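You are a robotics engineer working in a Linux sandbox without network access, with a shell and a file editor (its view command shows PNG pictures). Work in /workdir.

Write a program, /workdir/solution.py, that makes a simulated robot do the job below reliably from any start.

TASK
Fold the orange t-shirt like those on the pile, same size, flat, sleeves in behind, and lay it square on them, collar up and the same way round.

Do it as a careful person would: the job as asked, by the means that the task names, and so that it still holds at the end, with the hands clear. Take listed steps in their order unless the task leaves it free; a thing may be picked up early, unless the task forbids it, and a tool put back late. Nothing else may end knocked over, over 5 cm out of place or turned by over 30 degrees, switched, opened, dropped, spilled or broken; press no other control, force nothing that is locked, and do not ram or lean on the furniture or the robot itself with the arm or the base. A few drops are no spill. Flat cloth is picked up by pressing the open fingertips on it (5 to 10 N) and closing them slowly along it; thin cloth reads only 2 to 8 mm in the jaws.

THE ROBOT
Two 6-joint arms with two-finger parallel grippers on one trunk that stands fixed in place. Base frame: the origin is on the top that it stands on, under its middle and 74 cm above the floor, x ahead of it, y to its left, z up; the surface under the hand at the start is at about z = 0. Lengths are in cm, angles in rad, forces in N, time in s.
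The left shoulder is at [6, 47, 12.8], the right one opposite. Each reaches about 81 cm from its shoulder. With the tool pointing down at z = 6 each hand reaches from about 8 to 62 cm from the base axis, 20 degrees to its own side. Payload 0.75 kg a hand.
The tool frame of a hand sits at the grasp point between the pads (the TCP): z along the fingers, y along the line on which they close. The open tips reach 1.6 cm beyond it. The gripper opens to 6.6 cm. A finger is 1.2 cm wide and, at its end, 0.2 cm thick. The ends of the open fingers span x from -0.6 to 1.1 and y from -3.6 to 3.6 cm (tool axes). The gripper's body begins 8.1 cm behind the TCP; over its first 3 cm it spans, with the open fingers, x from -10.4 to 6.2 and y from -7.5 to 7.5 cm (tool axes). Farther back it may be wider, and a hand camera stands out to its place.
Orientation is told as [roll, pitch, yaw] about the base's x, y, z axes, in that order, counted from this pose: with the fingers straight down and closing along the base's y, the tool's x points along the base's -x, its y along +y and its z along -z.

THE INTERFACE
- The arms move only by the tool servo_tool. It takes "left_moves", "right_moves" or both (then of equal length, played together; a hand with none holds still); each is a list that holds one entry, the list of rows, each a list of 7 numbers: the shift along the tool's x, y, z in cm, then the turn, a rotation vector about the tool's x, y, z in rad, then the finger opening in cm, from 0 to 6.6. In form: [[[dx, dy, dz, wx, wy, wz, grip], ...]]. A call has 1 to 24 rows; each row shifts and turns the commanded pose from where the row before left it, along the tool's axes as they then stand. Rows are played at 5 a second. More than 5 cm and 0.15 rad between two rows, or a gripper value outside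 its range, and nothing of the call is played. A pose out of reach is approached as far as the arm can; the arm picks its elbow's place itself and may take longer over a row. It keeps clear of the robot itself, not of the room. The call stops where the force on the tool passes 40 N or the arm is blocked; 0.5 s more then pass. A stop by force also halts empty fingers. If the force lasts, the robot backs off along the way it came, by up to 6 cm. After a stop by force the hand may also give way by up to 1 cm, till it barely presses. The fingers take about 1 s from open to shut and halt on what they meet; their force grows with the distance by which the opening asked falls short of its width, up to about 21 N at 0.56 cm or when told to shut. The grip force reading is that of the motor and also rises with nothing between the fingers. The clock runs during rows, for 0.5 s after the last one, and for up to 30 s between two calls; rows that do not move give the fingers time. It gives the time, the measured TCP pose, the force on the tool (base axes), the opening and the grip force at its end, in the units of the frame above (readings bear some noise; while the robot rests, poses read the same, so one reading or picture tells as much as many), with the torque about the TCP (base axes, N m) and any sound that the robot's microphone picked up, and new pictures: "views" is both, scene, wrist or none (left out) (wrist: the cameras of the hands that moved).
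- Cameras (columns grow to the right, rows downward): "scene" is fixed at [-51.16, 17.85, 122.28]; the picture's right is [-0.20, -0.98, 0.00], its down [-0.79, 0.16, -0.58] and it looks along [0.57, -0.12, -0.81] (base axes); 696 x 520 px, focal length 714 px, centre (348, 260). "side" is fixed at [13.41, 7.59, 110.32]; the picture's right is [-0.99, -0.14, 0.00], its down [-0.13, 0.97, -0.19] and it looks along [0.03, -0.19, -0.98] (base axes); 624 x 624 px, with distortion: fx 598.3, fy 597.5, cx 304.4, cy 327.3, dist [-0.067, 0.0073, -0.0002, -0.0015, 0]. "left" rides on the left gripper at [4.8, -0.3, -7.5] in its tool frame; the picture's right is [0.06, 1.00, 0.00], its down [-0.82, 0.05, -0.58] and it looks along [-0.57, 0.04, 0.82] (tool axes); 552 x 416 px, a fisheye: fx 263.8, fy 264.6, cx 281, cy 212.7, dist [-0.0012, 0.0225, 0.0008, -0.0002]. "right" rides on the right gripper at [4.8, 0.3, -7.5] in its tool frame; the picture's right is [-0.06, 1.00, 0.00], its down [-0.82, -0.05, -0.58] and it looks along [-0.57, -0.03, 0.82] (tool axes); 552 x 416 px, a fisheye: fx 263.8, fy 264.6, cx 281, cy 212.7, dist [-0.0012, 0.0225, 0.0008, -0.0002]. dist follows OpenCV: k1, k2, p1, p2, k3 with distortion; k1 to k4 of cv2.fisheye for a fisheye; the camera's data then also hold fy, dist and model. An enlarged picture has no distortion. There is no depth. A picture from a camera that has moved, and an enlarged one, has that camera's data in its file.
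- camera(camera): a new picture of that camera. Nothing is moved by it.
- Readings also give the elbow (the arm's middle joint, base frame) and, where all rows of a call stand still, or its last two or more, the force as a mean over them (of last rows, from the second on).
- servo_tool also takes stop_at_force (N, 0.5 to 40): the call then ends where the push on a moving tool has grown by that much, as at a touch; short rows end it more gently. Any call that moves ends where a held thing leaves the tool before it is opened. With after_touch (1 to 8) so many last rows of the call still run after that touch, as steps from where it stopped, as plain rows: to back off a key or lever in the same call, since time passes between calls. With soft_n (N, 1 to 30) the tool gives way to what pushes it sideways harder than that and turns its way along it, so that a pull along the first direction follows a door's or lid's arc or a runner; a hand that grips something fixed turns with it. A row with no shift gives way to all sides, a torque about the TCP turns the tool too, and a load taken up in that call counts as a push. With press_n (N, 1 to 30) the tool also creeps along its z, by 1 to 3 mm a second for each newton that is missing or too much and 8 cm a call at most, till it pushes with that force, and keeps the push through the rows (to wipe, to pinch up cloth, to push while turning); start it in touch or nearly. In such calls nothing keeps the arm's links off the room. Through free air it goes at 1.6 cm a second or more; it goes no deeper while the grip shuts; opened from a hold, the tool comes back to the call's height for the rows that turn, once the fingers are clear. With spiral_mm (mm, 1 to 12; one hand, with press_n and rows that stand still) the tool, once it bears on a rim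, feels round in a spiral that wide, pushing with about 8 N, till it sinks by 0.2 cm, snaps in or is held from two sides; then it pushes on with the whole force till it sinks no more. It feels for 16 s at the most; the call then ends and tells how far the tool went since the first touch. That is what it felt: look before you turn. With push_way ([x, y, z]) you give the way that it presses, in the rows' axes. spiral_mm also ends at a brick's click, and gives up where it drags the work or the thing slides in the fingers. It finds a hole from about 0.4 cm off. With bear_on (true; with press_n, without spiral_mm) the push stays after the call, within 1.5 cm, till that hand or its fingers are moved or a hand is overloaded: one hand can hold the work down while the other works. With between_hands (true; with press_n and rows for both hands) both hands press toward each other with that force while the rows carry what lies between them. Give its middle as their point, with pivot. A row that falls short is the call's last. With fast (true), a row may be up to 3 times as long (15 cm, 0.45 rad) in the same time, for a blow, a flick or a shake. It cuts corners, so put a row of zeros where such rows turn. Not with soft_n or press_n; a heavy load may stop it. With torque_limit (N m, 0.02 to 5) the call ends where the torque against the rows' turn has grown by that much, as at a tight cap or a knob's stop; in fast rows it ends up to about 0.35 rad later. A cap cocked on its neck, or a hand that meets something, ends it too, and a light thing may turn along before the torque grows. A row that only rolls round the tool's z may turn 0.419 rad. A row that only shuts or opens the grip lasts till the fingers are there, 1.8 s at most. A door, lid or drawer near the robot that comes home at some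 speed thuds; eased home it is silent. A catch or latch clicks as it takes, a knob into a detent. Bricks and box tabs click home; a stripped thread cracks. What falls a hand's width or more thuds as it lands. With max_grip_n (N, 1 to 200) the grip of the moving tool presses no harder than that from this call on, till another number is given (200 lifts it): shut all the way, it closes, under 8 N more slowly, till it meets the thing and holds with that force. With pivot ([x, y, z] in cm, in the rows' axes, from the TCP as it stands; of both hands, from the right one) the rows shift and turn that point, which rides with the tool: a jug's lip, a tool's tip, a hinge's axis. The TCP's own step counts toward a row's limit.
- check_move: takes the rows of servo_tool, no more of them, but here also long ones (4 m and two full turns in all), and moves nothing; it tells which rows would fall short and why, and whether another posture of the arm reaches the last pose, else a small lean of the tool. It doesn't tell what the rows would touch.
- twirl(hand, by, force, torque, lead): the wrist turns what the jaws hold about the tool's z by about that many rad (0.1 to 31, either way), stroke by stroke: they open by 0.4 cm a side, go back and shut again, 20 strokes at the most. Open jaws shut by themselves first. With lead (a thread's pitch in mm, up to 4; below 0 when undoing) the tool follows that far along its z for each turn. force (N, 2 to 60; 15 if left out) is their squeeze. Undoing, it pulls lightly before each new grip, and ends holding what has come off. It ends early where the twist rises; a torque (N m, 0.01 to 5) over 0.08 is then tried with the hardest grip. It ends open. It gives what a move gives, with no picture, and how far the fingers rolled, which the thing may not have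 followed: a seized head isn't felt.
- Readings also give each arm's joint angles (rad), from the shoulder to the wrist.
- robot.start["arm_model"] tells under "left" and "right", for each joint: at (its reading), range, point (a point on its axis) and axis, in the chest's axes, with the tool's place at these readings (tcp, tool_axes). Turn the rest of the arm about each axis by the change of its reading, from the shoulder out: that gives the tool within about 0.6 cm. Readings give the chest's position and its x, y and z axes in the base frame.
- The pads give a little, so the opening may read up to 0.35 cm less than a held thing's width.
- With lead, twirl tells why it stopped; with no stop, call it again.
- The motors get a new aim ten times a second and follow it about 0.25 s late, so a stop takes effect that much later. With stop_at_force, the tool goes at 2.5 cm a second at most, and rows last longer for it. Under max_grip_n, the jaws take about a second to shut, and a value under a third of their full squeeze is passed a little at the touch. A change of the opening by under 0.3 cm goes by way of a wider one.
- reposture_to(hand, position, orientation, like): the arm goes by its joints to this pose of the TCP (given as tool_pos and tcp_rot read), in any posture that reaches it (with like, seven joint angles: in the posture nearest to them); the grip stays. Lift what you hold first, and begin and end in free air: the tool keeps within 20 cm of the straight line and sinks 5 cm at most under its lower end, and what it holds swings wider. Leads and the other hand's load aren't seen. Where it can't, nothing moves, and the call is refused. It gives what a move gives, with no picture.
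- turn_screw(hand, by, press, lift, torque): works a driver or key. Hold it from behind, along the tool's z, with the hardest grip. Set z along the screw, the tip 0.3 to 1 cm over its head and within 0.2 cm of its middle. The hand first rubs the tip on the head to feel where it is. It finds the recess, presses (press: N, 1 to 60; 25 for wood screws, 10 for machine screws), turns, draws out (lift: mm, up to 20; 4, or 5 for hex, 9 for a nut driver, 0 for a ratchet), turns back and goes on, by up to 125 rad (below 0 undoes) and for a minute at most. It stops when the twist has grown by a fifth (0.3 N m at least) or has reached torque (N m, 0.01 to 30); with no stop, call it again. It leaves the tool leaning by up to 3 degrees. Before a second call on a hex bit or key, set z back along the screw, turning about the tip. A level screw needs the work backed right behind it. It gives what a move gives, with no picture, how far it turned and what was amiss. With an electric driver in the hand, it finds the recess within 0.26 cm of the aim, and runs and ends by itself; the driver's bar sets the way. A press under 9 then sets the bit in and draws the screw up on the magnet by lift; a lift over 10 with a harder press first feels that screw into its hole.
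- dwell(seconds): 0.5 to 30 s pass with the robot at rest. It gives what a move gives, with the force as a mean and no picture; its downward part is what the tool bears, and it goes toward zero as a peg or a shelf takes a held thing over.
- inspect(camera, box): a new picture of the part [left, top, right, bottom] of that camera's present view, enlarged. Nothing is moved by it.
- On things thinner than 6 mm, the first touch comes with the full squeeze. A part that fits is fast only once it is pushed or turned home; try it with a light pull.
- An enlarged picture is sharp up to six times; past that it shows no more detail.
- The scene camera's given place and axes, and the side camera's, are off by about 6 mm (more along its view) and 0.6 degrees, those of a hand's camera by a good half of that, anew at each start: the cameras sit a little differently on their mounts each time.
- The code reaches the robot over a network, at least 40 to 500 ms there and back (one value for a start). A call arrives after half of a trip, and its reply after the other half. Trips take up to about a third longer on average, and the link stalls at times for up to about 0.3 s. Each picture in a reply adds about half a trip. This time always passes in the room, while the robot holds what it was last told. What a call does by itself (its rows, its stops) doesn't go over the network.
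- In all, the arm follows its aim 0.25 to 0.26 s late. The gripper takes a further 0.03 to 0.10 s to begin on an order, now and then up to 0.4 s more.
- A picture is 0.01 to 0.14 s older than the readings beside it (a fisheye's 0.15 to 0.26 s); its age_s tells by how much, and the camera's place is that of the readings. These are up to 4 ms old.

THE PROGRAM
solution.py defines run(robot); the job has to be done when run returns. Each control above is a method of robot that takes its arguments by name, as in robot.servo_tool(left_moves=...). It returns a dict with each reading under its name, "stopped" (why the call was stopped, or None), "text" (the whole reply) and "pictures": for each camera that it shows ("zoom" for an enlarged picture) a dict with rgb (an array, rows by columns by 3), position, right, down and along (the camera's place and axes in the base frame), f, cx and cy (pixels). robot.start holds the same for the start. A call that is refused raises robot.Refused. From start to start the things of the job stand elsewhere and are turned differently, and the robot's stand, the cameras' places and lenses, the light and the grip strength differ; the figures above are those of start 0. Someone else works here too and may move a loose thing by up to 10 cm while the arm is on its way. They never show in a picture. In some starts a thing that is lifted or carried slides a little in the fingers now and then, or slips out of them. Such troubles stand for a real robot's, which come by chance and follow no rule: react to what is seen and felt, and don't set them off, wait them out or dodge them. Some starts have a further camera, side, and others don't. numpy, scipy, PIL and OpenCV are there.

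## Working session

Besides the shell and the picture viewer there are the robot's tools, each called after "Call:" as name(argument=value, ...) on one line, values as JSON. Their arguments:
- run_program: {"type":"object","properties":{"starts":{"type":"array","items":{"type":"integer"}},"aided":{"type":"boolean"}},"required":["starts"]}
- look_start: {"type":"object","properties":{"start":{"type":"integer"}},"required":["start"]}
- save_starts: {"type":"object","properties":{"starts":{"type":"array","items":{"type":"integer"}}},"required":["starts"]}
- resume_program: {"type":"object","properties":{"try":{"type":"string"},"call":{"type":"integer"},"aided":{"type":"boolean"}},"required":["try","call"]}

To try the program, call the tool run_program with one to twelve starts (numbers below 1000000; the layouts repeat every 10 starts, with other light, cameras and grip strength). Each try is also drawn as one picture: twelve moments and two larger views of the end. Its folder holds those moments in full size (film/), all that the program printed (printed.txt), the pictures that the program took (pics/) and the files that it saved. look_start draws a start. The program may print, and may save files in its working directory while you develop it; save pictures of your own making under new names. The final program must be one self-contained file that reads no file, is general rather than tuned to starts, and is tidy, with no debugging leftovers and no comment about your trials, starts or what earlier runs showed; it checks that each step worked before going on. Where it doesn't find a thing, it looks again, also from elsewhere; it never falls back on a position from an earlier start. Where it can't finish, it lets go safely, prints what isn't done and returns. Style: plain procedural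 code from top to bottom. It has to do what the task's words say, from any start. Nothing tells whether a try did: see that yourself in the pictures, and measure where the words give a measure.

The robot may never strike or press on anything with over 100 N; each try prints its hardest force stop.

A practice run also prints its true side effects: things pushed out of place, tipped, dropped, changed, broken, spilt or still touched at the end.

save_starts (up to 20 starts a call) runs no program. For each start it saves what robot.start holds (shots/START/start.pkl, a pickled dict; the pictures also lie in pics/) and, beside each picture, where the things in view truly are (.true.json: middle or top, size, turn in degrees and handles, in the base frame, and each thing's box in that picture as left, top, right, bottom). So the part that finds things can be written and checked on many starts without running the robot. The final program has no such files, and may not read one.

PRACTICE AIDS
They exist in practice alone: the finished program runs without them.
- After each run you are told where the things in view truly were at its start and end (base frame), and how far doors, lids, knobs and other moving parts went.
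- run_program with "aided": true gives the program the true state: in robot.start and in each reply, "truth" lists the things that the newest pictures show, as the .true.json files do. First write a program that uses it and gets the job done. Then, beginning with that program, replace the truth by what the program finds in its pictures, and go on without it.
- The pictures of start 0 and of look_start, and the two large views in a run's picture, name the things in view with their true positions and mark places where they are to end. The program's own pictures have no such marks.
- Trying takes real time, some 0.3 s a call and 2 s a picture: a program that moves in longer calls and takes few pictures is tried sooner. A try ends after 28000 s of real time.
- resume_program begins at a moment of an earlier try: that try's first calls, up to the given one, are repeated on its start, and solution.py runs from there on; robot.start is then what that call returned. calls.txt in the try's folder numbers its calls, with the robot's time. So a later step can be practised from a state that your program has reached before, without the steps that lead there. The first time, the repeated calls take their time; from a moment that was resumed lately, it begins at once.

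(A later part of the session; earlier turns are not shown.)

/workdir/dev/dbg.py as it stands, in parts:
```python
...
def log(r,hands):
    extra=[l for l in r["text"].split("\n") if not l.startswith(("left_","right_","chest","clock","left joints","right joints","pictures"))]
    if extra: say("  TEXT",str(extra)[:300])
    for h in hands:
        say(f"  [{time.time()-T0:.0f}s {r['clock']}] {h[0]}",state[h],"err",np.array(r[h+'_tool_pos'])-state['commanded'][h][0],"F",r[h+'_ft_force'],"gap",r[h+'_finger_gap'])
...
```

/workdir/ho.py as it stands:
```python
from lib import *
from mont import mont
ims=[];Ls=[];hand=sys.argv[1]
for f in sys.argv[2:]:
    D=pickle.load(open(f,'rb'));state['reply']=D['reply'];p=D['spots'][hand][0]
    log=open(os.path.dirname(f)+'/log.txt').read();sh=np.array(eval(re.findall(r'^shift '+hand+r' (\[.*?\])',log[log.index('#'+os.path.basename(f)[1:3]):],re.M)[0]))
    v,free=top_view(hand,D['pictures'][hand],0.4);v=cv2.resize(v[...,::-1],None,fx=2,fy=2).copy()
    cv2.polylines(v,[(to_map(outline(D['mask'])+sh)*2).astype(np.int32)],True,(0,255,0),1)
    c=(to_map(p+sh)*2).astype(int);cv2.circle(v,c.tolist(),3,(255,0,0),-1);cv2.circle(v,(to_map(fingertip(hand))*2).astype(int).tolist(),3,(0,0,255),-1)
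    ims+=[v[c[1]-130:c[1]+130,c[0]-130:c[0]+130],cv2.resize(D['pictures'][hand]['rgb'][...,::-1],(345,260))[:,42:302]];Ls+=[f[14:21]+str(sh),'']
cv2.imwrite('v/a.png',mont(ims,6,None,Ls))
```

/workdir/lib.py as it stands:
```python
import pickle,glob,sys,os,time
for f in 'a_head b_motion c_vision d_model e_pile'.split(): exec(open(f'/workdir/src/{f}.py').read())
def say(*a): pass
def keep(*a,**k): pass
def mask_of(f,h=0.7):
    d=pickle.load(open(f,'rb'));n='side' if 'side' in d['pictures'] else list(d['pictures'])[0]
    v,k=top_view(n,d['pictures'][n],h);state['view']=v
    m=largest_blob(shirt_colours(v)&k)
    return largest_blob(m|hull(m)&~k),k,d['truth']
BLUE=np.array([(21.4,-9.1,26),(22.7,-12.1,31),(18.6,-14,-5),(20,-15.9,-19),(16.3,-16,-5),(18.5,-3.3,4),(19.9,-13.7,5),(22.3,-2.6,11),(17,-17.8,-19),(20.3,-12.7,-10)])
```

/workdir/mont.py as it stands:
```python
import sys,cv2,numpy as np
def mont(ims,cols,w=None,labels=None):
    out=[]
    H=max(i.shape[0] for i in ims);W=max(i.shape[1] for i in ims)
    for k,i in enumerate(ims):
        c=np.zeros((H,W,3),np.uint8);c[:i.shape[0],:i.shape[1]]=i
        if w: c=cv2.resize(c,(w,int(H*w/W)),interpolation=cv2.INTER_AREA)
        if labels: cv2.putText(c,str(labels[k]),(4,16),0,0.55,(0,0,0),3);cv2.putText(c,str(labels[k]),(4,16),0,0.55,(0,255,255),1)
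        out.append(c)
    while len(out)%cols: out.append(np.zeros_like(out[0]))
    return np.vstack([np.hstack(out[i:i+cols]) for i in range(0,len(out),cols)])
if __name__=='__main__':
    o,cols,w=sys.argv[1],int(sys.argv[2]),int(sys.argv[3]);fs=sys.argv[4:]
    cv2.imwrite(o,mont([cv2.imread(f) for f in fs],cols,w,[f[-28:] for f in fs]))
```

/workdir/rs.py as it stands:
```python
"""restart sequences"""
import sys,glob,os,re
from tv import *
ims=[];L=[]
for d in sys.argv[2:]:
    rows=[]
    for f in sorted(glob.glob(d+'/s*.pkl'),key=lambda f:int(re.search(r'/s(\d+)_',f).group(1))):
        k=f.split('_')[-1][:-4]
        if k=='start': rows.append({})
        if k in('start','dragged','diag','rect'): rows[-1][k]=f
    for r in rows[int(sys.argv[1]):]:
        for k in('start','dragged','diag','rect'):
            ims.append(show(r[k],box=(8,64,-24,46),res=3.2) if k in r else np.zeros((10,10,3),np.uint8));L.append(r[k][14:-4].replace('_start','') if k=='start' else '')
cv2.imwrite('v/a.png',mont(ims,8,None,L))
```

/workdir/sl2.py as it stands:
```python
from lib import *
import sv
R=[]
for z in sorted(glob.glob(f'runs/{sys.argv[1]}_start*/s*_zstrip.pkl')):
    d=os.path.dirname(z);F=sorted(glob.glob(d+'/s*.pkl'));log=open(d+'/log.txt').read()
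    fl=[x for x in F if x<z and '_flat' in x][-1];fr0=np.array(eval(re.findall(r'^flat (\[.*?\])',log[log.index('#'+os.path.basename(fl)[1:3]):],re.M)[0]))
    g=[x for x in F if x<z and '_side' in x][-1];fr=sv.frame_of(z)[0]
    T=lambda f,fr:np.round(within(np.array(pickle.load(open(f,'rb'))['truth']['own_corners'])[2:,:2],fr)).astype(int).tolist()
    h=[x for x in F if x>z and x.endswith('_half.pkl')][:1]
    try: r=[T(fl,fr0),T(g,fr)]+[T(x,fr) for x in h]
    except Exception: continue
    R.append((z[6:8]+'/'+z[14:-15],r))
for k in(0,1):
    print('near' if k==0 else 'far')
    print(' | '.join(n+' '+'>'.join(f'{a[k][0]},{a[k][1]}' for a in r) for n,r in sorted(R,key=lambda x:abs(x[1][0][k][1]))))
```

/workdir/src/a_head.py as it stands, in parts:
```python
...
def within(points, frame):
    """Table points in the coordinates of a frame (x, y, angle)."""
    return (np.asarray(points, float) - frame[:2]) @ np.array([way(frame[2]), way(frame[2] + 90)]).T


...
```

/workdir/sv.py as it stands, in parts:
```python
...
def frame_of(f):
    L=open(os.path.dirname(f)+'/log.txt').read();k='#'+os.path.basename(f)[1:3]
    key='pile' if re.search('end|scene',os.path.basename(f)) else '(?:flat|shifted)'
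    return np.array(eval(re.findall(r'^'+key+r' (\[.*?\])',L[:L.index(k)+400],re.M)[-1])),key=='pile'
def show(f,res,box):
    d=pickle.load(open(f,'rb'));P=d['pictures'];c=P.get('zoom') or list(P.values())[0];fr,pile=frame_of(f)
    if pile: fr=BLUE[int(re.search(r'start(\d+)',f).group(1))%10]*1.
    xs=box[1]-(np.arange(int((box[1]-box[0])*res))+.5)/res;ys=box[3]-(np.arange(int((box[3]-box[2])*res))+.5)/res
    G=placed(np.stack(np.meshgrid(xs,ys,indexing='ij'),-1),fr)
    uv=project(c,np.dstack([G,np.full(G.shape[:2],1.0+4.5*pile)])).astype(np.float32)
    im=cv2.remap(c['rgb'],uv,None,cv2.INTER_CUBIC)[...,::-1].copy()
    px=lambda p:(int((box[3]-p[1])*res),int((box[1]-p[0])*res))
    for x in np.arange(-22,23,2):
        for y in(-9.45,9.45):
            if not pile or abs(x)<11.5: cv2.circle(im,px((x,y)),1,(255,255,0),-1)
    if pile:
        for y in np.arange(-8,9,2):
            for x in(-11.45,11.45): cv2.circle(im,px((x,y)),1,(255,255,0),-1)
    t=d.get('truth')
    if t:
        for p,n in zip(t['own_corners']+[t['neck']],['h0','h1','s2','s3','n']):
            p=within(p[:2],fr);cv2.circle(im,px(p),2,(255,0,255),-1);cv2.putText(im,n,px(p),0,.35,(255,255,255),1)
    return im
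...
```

View /workdir/v/a.png

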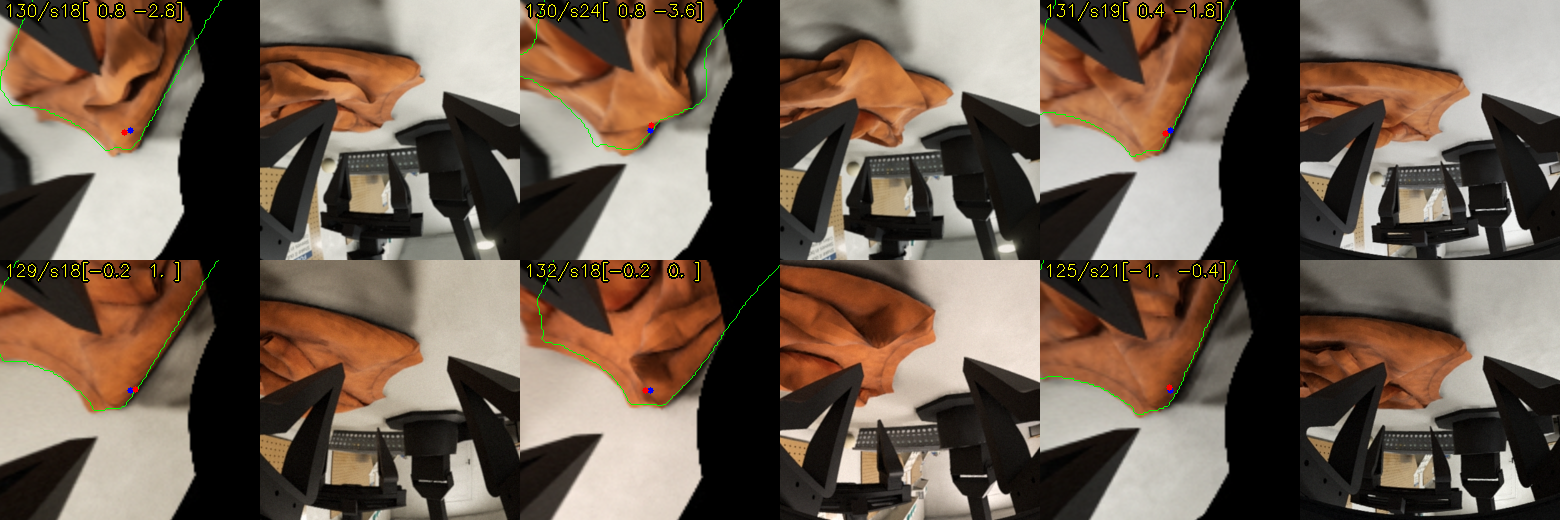

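```bash
cd /workdir && python ho.py left runs/018_start130/s11_hover.pkl runs/018_start132/s11_hover.pkl runs/018_start133/s1[23]_hover.pkl runs/018_start129/s11_hover.pkl runs/018_start123/s11_hover.pkl runs/018_start131/s1[12]_hover.pkl; python sl2.py 018
```

```text
near
18/129 10,14>11,5>-9,2 | 18/128 8,15>10,8>-15,6 | 18/126 10,16>10,3>-8,1 | 18/130 10,17>9,6>-19,16 | 18/131 8,17>7,5>-8,5 | 18/137 9,17>10,4>-12,2 | 18/114 8,18>10,5>-13,2 | 18/123 11,18>11,2>-11,-1 | 18/125 9,18>12,6>-10,4 | 18/132 10,18>6,7>-12,13 | 18/127 10,21>7,6>-10,8 | 18/133 12,23>9,7>-14,6
far
18/123 11,-14>8,-4>-8,-7 | 18/114 9,-15>8,-5>-11,-7 | 18/125 12,-16>8,-2>-14,-1 | 18/132 13,-16>12,-3>-14,-4 | 18/130 10,-17>9,-2>-13,-2 | 18/131 11,-17>11,-2>-9,-6 | 18/126 15,-18>6,-7>-9,-10 | 18/128 10,-18>7,-1>-11,-2 | 18/133 12,-18>7,-2>-12,-5 | 18/137 12,-18>9,-4>-15,-5 | 18/129 12,-19>7,-3>-8,-5 | 18/127 14,-21>8,1>-12,-2
```

View /workdir/v/a.png

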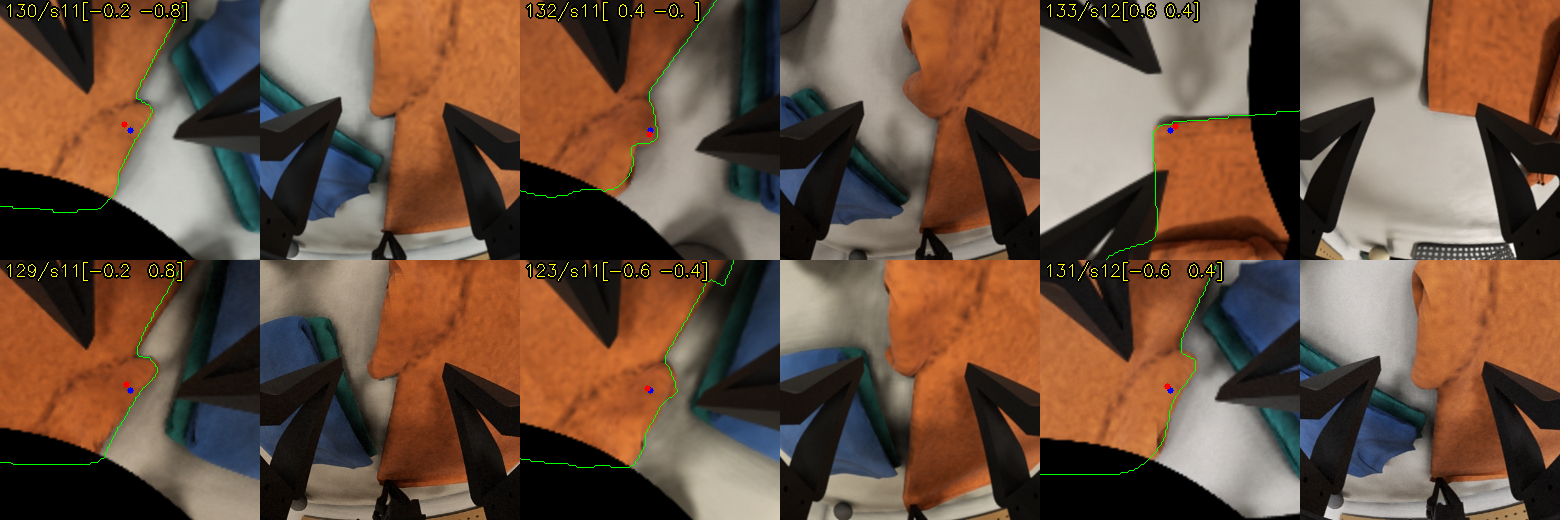

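```bash
cd /workdir && cat > /tmp/t.py <<'E'
from lib import *
import sv
R=[]
for z in sorted(glob.glob('runs/01[4-8]_start*/s*_zstrip.pkl')):
    d=os.path.dirname(z);F=sorted(glob.glob(d+'/s*.pkl'));log=open(d+'/log.txt').read()
    fl=[x for x in F if x<z and '_flat' in x][-1];seg=log[log.index('#'+os.path.basename(fl)[1:3]):log.index('#'+os.path.basename(z)[1:3])].split('\n')
    g=[x for x in F if x<z and '_side' in x][-1];fr=sv.frame_of(z)[0]
    T=lambda f,fr:np.round(within(np.array(pickle.load(open(f,'rb'))['truth']['own_corners'])[2:,:2],fr)).astype(int).tolist()
    h=[x for x in F if x>z and x.endswith('_half.pkl')][:1]
    try: r=[T(g,fr)]+[T(x,fr) for x in h]
    except Exception: continue
    for i,l in enumerate(seg):
        m=re.match(r'pinched at \[(\S+), (\S+)\]',l)
        if m and float(m.group(1))>0:
            k=int(float(m.group(2))<0);gap=[x for x in seg[:i] if '] l [' in x][-1].split()[-1];gap2=[x for x in seg[i:] if '] l [' in x][0].split()[-1]
            R.append((k,float(gap),gap2,z[6:8]+'/'+z[14:-15],m.group(2),[x[k] for x in r]))
for k in(0,1):
  for g in sorted(set(r[1] for r in R if r[0]==k)):
    print(k,g,' '.join(f"{r[5][0][0]},{abs(r[5][0][1])}>{abs(r[5][1][1]) if len(r[5])>1 else ''}" for r in R if r[:2]==(k,g)))
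E
python - < /tmp/t.py
```

```text
0 0.3 10,7>7 10,7>6 9,4>1 11,8>6 8,0> 8,2>1
0 0.4 9,3>2 10,5>5 8,5>2 9,5>5 8,4> 12,7>8 10,6>2 8,6> 9,2>1 11,4>3 5,2> 6,5>5 11,5>6 10,1>1 10,4>4 8,4>4 11,7>2 9,3>2 6,8>7 12,4> 8,2>1 8,7>2 7,4>5 10,9>8 10,6>3 12,6> 11,9>6 11,6>6 7,3>3 7,8>14 10,5>2 11,2>1 12,6>4 7,6>8 10,8>6 11,5>2 6,7>13 9,7>6 10,4>2
0 0.5 9,1>0 11,2>1 6,3> 14,4>2 8,7>13 8,2> 10,3>1 9,6>16 7,5>5
0 0.6 6,1>1 11,3>3 9,4>
0 0.7 6,1>2 9,5> 10,2>1 9,5>1
1 0.2 5,1>0 9,3>2 5,4>
1 0.3 7,6>11 7,9>6 8,3>9 8,2> 11,3> 6,2> 10,4>0 9,3>1 7,4>5 9,7>9 7,2>3 8,1>3 8,5>8 6,2>4 11,0>5 8,3>5 10,1> 9,7>7 9,2>6 8,4>7 8,2>1 8,1>2 7,3>5 7,2>5 9,4>5
1 0.4 9,5>6 12,4>4 9,4>4 7,2>2 10,6>6 6,6>10 11,3>8 7,7>5 9,6>6 7,4> 10,3>1 6,1>3 9,2>2 7,1>2 7,4>7 10,4>8 9,2> 9,1> 11,2>4 12,2> 8,4>5 7,0>3 9,3>3 7,0>3 10,4>7 8,5>7 6,7>10 7,1>2 9,2>2 11,2>6 12,3>4
1 0.5 11,6> 7,3>8
```

```bash
cd /workdir && python judge.py 018 | grep "end c"; ls runs/018_start125/film; python - <<'E'
import cv2
a=cv2.imread('runs/018_start125/film.png');print(a.shape);h=a.shape[0];cv2.imwrite('v/a.png',a[int(h*.55):])
E
BOX=0,42,-32,14 OUT=v/b.png python tv.py 6 5.5 runs/018_start*/s*_held_end.pkl
```

```text
    end c [0.3 1. ] size [17.9 16.6] ang -2 neck [10.6  1.8] top 9.3 pile [0. 0. 0.] 
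    end c [-0.4  0.9] size [19.5 16.7] ang -1 neck [10.6  1.7] top 8.1 pile [0. 0. 0.]
    end c [1.  1.3] size [18.4 16.5] ang 3 neck [10.  3.] top 8.6 pile [-0.1  0.   0. ] 
    end c [0.5 0.8] size [20.3 16.1] ang 3 neck [10.3  2.7] top 8.2 pile [-0.1  0.   0. ]
    end c [-0.2 -0. ] size [17.7 18.9] ang 3 neck [ 9.5 -0.2] top 8.0 pile [ 0.3 -0.2  1. ] 
    end c [-0.9 -0.1] size [19.7 19. ] ang 1 neck [ 9.5 -0.4] top 7.5 pile [ 0.3 -0.2  1. ]
    end c [0.3 1.2] size [19.1 19.5] ang 10 neck [ 9.5 -1. ] top 8.8 pile [0. 0. 0.] 
    end c [-0.3  1. ] size [21.1 19.4] ang 8 neck [ 9.7 -1.5] top 8.2 pile [0.  0.1 0. ]
    end c [-0.7 -0.8] size [17.9 18. ] ang 4 neck [ 8.4 -1.2] top 8.5 pile [ 0.2 -0.4  0. ] 
    end c [-1.2 -0.8] size [19.5 18.6] ang 4 neck [ 8.6 -1.4] top 7.9 pile [ 0.2 -0.4  0. ]
    end c [-0. -0.] size [17.4 18.8] ang -7 neck [9.4 0.8] top 8.1 pile [0. 0. 0.] 
    end c [-0.5 -0.1] size [19.1 19.4] ang -6 neck [9.4 1. ] top 7.8 pile [0. 0. 0.]
    end c [ 0.1 -0.1] size [16.2 17.9] ang 1 neck [ 8.8 -0.2] top 8.4 pile [0. 0. 0.] 
    end c [-0.7  0. ] size [18.9 17.7] ang -1 neck [ 9.1 -0.5] top 8.1 pile [0. 0. 0.]
    end c [-0.1 -1.9] size [16.9 17.8] ang -30 neck [12.3 -1. ] top 8.6 pile [0. 0. 0.] 
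    end c [-0.7 -2. ] size [17.9 17.9] ang -28 neck [12.3 -1.1] top 7.8 pile [0. 0. 0.]
    end c [ 1.1 -0. ] size [18.2 18.5] ang 3 neck [11.1 -0.9] top 8.4 pile [0. 0. 0.] 
    end c [ 0.4 -0.2] size [19.6 17.9] ang 2 neck [11.  -0.9] top 8.0 pile [0. 0. 0.]
    end c [-0.4 -1.3] size [16.8 20. ] ang -13 neck [ 9.3 -3.3] top 7.9 pile [0. 0. 0.] 
    end c [-1.6 -1.4] size [19.4 20.1] ang -13 neck [ 9.6 -3.4] top 7.3 pile [0. 0. 0.]
    end c [0.2 1. ] size [18.8 19.6] ang -3 neck [10.5  2.6] top 8.2 pile [0. 0. 0.] 
    end c [-0.2  0.8] size [20.1 19.4] ang -2 neck [10.4  2.3] top 7.6 pile [0. 0. 0.]
    end c [-0.2  0. ] size [17.9 18.4] ang 4 neck [9.8 0.4] top 8.1 pile [0. 0. 0.] 
    end c [-1.  -0.1] size [19.9 18.4] ang 4 neck [9.7 0.5] top 7.9 pile [0. 0. 0.]
00_0s.png
01_13s.png
02_38s.png
03_60s.png
04_79s.png
05_99s.png
06_114s.png
07_135s.png
08_162s.png
09_194s.png
10_209s.png
11_223s.png
(1000, 1280, 3)
```

View /workdir/v/a.png

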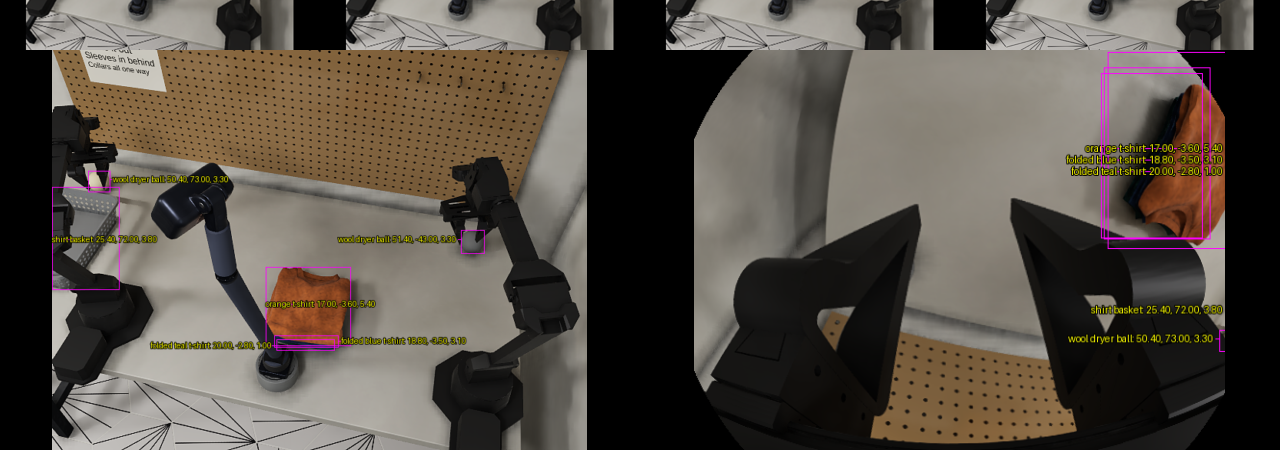

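View /workdir/v/b.png

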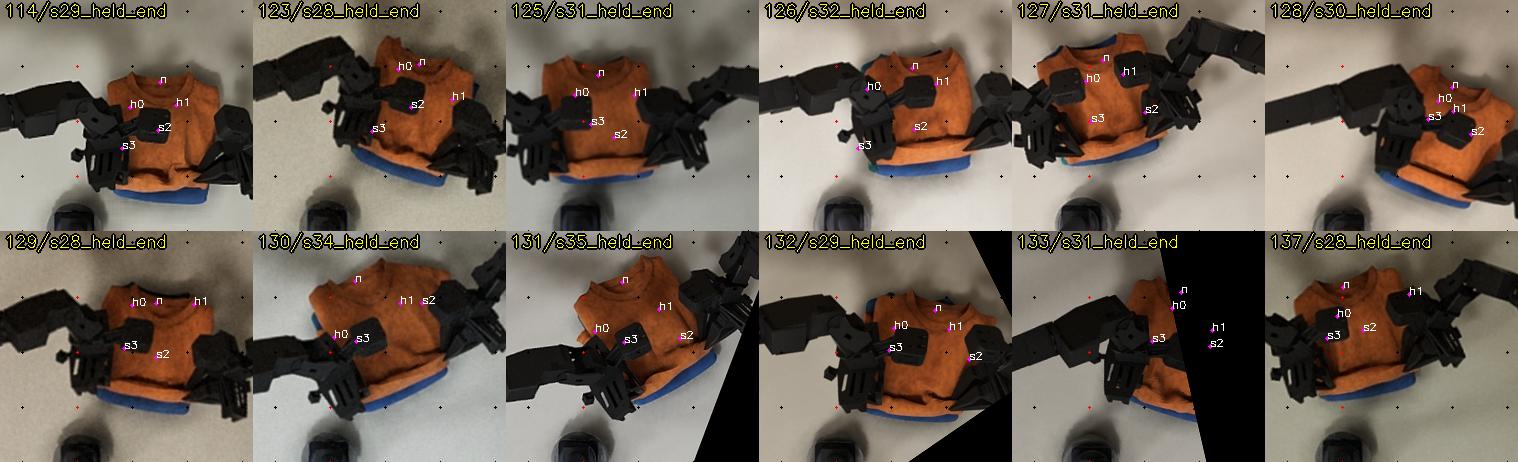

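```bash
cd /workdir && cat pilemove.py | head -20; python pilemove.py '01[678]' | cut -c1-250; python rs.py 1 runs/017_start{111,115,117,118,120,121,122,123}
```

```text
import pickle,glob,sys,numpy as np
for d in sorted(glob.glob(f'runs/{sys.argv[1]}_start*')):
    last=None
    for f in sorted(glob.glob(d+'/s*.pkl')):
        t=[x for x in pickle.load(open(f,'rb'))['reply'].get('truth') or [] if 'blue' in x['name']]
        if not t: continue
        p=np.array([v for k,v in t[0].items() if k in ('position','centre','center','middle_cm','at')][0])
        if last is not None and np.linalg.norm(p-last[0])>.25: print(last[1],'->',f.split('/')[-1],np.round(p-last[0],1))
        last=p,f
runs/016_start100/s25_hover.pkl -> s26_diag.pkl [-2.  0.  0.]
runs/016_start101/s29_hover.pkl -> s30_diag.pkl [-1.2 -0.2  0. ]
runs/016_start105/s36_hover.pkl -> s37_dragged.pkl [0.6 0.1 0. ]
runs/016_start107/s35_hover.pkl -> s36_diag.pkl [-0.3  0.2  0. ]
runs/017_start120/s34_hover.pkl -> s35_dragged.pkl [-0.1 -2.1  0. ]
runs/018_start127/s27_hover.pkl -> s28_hang.pkl [ 0.2 -0.4  0. ]
```

View /workdir/v/a.png

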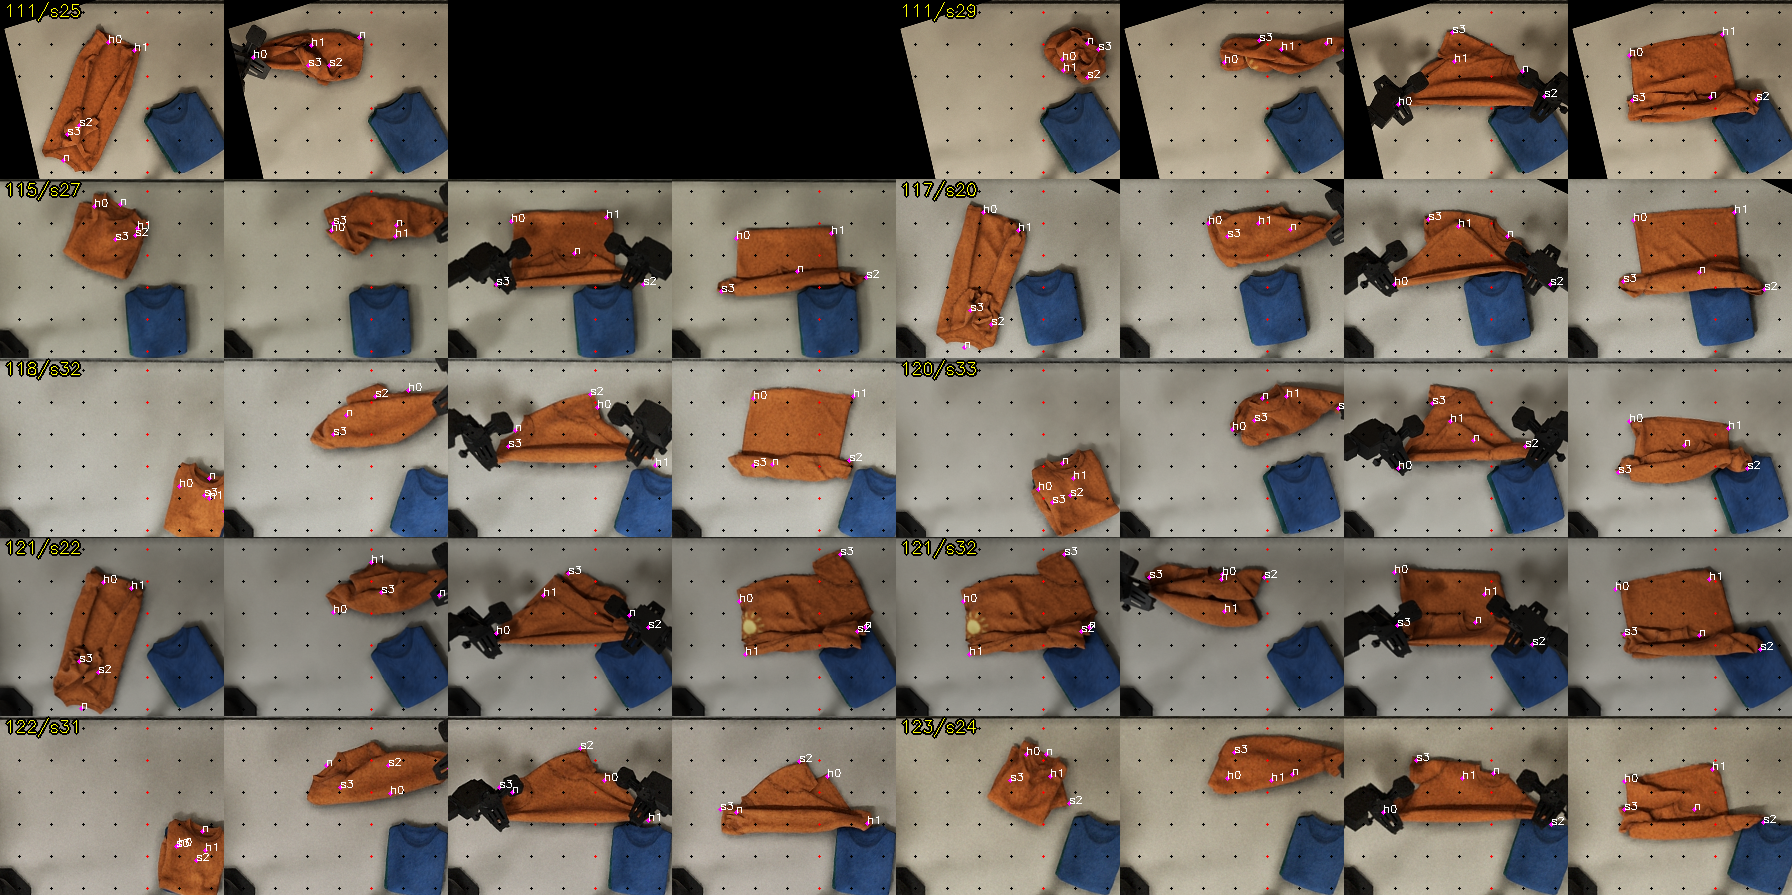

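```bash
cd /workdir; cat mk.sh; wc -l src/* dev/*; cat src/a_head.py src/b_motion.py
```

```text
#!/bin/bash
cat src/a_head.py dev/dbg.py src/b_motion.py src/c_vision.py src/d_model.py src/e_pile.py src/f_hands.py src/g_steps.py $1 > solution.py
    82 src/a_head.py
   147 src/b_motion.py
   133 src/c_vision.py
    67 src/d_model.py
    95 src/e_pile.py
   168 src/f_hands.py
   430 src/g_steps.py
   191 dev/base.py
    21 dev/dbg.py
    21 dev/e1.py
    11 dev/e2.py
    21 dev/e3.py
    51 dev/e4.py
   181 dev/e5.py
   167 dev/e6.py
    41 dev/e7.py
    32 dev/e8.py
    55 dev/e9.py
    86 dev/old_model.py
    13 dev/p1.py
     5 dev/v1.py
  2018 total
"""Spread the orange t-shirt, fold it like those on the pile and lay it on them.

Lengths are in cm and angles in degrees. A hand's aim is the vector
[fingertip x, y, z, yaw, tilt of the fingers toward x, toward y, finger opening].
"""
import contextlib
import re

import cv2
import numpy as np
from scipy import ndimage, optimize, stats
from scipy.spatial.transform import Rotation

HANDS = ("left", "right")
SIDES = {"left": 1, "right": -1}
SHOULDER = {"left": np.array([6.0, 47.0, 12.8]), "right": np.array([6.0, -47.0, 12.8])}
FINGERS_DOWN = np.diag([-1.0, 1.0, -1.0])
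TIP, OPEN = 1.6, 6.6
HAND_LENGTH, FOREARM, UPPER_ARM = 21.6, 30.0, 30.6
HAND_HULL = np.array([[x, side * y, -9.7] for x, y in ((-12, 3), (-3, 7.5), (3, 7.5), (6.2, 1)) for side in (1, -1)])
MAX_SPAN, MAX_WRIST_BEND, MAX_TURN = 58.0, 2.1, 0.145
WALL_X, SHELF_X, SHELF_Z = 61.5, 45.5, 65.0
MAST = np.array([[np.clip((7 - z) / 3, -16.5, 0), 0, z] for z in np.arange(2, 72, 0.5)])
PILE_TOP, ROUNDED_EDGES = 4.2, 0.9
FRONT = np.array([47.0, 7.0])
ATTEMPTS = 10

# The table is mapped from above: rows run toward -x, columns toward -y.
MAP_X, MAP_Y, MAP_SHAPE, PX = 62.0, 62.0, (350, 520), 5

state = {}


class Setback(Exception):
    """A step did not work; the shirt has to be looked at again."""


# ---------------------------------------------------------------- geometry

def unit(v):
    return np.asarray(v, float) / (np.linalg.norm(v) + 1e-9)


def way(angle):
    return np.array([np.cos(np.radians(angle)), np.sin(np.radians(angle))])


def angle_of(v):
    return float(np.degrees(np.arctan2(v[1], v[0])))


def wrap(angle, period=360):
    return (angle + period / 2) % period - period / 2


def placed(points, frame):
    """Points of a frame (x, y, angle), in table coordinates."""
    return np.asarray(points, float) @ np.array([way(frame[2]), way(frame[2] + 90)]) + frame[:2]


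def within(points, frame):
    """Table points in the coordinates of a frame (x, y, angle)."""
    return (np.asarray(points, float) - frame[:2]) @ np.array([way(frame[2]), way(frame[2] + 90)]).T


def distance(a, b):
    return np.linalg.norm(np.asarray(a, float)[..., :2] - np.asarray(b, float)[..., :2], axis=-1)


def to_map(points):
    points = np.asarray(points, float)
    return np.stack([MAP_Y - points[..., 1], MAP_X - points[..., 0]], -1) * PX - 0.5


def from_map(pixels):
    pixels = (np.asarray(pixels, float) + 0.5) / PX
    return np.stack([MAP_X - pixels[..., 1], MAP_Y - pixels[..., 0]], -1)


GRID = from_map(np.stack(np.meshgrid(np.arange(MAP_SHAPE[1]), np.arange(MAP_SHAPE[0])), -1))


# ---------------------------------------------------------------- arms

def bearing(hand, point):
    return angle_of(np.asarray(point[:2]) - SHOULDER[hand][:2])


def reach(hand, point):
    return distance(point, SHOULDER[hand])


def other(hand):
    return HANDS[hand == "left"]


def tool_axes(yaw, tilts):
    tilts = np.radians(np.atleast_2d(tilts))
    tilted = Rotation.from_rotvec(np.c_[tilts[:, 1], -tilts[:, 0], np.zeros(len(tilts))])
    return tilted.as_matrix() @ (Rotation.from_euler("z", yaw, degrees=True).as_matrix() @ FINGERS_DOWN)


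def workable_tilt(hand, aim, direction):
    """An aim's tilt, increased in a direction until the arm reaches it and the hand clears the wall."""
    tilts = aim[4:6] + np.arange(0, 110, 0.5)[:, None] * direction
    axes = tool_axes(aim[3], tilts)
    wrist = aim[:3] - HAND_LENGTH * axes[:, :, 2] - SHOULDER[hand]
    span, out = np.linalg.norm(wrist, axis=1), np.linalg.norm(wrist[:, :2], axis=1)
    slope = np.arctan2(out, wrist[:, 2]) + np.arccos(
        np.clip((span ** 2 + FOREARM ** 2 - UPPER_ARM ** 2) / (2 * FOREARM * span), -1, 1))
    forearm = np.c_[wrist[:, :2] * (np.sin(slope) / out)[:, None], np.cos(slope)]
    bend = np.arccos(np.clip((forearm * axes[:, :, 2]).sum(1), -1, 1))
    excess = np.max([span - MAX_SPAN, 10 * (bend - MAX_WRIST_BEND),
                     aim[0] + (axes[:, 0] @ HAND_HULL.T).max(1) - WALL_X], axis=0)
    return tilts[np.argmin(np.maximum(excess, 0))]


def pose(hand, aim):
    axes = tool_axes(aim[3], workable_tilt(hand, aim, way(bearing(hand, aim))))[0]
    return aim[:3] - TIP * axes[:, 2], axes


def measured_pose(hand):
    reply = state["reply"]
    return np.array(reply[hand + "_tool_pos"]), Rotation.from_euler("xyz", reply[hand + "_tcp_rot"]).as_matrix() @ FINGERS_DOWN


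def fingertip(hand):
    position, axes = measured_pose(hand)
    return position + TIP * axes[:, 2]


def holds(hand):
    return state[hand][6] == 0 and state["reply"][hand + "_finger_gap"] > 0.08


def sag(hand, point):
    """How far the soft arm hangs below its command."""
    return np.interp(reach(hand, point), (45, 70), (0.2, 1.2))


def command_read_off(hand):
    position, axes = measured_pose(hand)
    return position + (0, 0, sag(hand, position)), axes


def mend_command(hand):
    """Stops shift the commanded pose unseen; a hand at rest in free air shows by how much."""
    (position, axes), (told, told_axes) = command_read_off(hand), state["commanded"][hand]
    turn = Rotation.from_matrix(axes @ told_axes.T).as_rotvec()
    state["commanded"][hand] = (position - np.clip(position - told, (-0.6, -0.6, -0.3), (0.6, 0.6, 0.3)),
                                Rotation.from_rotvec(turn - np.clip(turn, -0.025, 0.025)).as_matrix() @ told_axes)


def take_over(robot):
    state.update(robot=robot, reply=robot.start, commanded={}, shift={hand: np.zeros(2) for hand in HANDS})
    for hand in HANDS:
        position, axes = state["commanded"][hand] = command_read_off(hand)
        tilt = unit(axes[:2, 2]) * np.degrees(np.arccos(np.clip(-axes[2, 2], -1, 1)))
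        turned = FINGERS_DOWN @ tool_axes(0, tilt)[0].T @ axes
        yaw = bearing(hand, position) + wrap(angle_of(turned[:2, 1]) - 90 - bearing(hand, position))
        state[hand] = np.array([*fingertip(hand), yaw, *tilt, min(robot.start[hand + "_finger_gap"], OPEN)])


def at(point=(None, None), z=None, yaw=None, tilt=(None, None), grip=None):
    """An aim; what is left out stays as it is."""
    return np.array([*point[:2], z, yaw, *tilt, grip], float)


def rows_between(poses, aims):
    return np.array([[*(a.T @ (q - p)), *Rotation.from_matrix(a.T @ b).as_rotvec(), np.clip(aim[6], 0, OPEN)]
                     for (p, a), (q, b), aim in zip(poses, poses[1:], aims)])


def plan(stations, step):
    """Rows that lead the hands through the stations: for each row its station, and each hand's aim, pose and row."""
    here = {hand: (state[hand], state["commanded"][hand]) for hand in stations[0]}
    planned = []
    for station in stations:
        goals = [station]
        while goals:
            ahead = {hand: (aim, pose(hand, aim)) for hand, aim in goals.pop().items()}
            rows = {hand: rows_between([here[hand][1], ahead[hand][1]], [ahead[hand][0]])[0] for hand in here}
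            parts = max(max(np.linalg.norm(row[:3]) / step, np.linalg.norm(row[3:6]) / MAX_TURN) for row in rows.values())
            parts = int(np.ceil(parts))
            if parts > 1 and max(np.abs(ahead[hand][0] - here[hand][0]).max() for hand in here) > 0.8:
                goals += [{hand: here[hand][0] + (ahead[hand][0] - here[hand][0]) * k / parts for hand in here}
                          for k in range(parts, 0, -1)]
                continue
            parts = max(parts, 1)
            planned += [(station, ahead, {hand: [*(row[:6] / parts), row[6]] for hand, row in rows.items()})] * parts
            here = ahead
    return planned


def move(paths, step=4.8, views=None, carrying=False):
    """Lead each hand of paths through its list of aims, both in step; when carrying, stop where a hand loses the cloth."""
    stations, aims = [], {hand: state[hand] for hand in paths}
    for i in range(max(len(path) for path in paths.values())):
        asked = {hand: path[min(i, len(path) - 1)] for hand, path in paths.items()}
        aims = {hand: np.where(np.isnan(asked[hand]), aims[hand], asked[hand]) for hand in paths}
        stations.append(aims)
    planned, stops = plan(stations, step), 0
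    while planned:
        call = {hand + "_moves": [[[float(v) for v in rows[hand]] for _, _, rows in planned[:24]]] for hand in paths}
        if views and len(planned) <= 24:
            call["views"] = views
        reply = state["reply"] = state["robot"].servo_tool(**call)
        halted = [hand for hand in paths if reply["stopped"] or re.search(f"(^|{hand} hand )out of reach", reply["text"], re.M)]
        last_row = re.search(r"row (\d+)", reply["stopped"] or reply["text"]) if halted else None
        done = int(np.clip(int(last_row.group(1)) if last_row else 24, 1, len(planned)))
        station, reached, _ = planned[done - 1]
        planned = planned[done:]
        for hand in paths:
            state[hand], state["commanded"][hand] = reached[hand][0].copy(), reached[hand][1]
        log(reply, paths)  #dbg
        for hand in paths:
            if hand in halted or np.linalg.norm(fingertip(hand) - state[hand][:3]) > 8:
                state[hand][:3], state["commanded"][hand] = fingertip(hand), command_read_off(hand)
        if carrying and not all(holds(hand) for hand in paths):
            raise Setback("the cloth slipped out of the fingers")
        if halted:
            stops += 1
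            if stops > 2 or "left the tool" not in (reply["stopped"] or "left the tool"):
                raise Setback(reply["stopped"] or "a hand could not reach its place")
            planned = plan(stations[[s is station for s in stations].index(True):], step)
```

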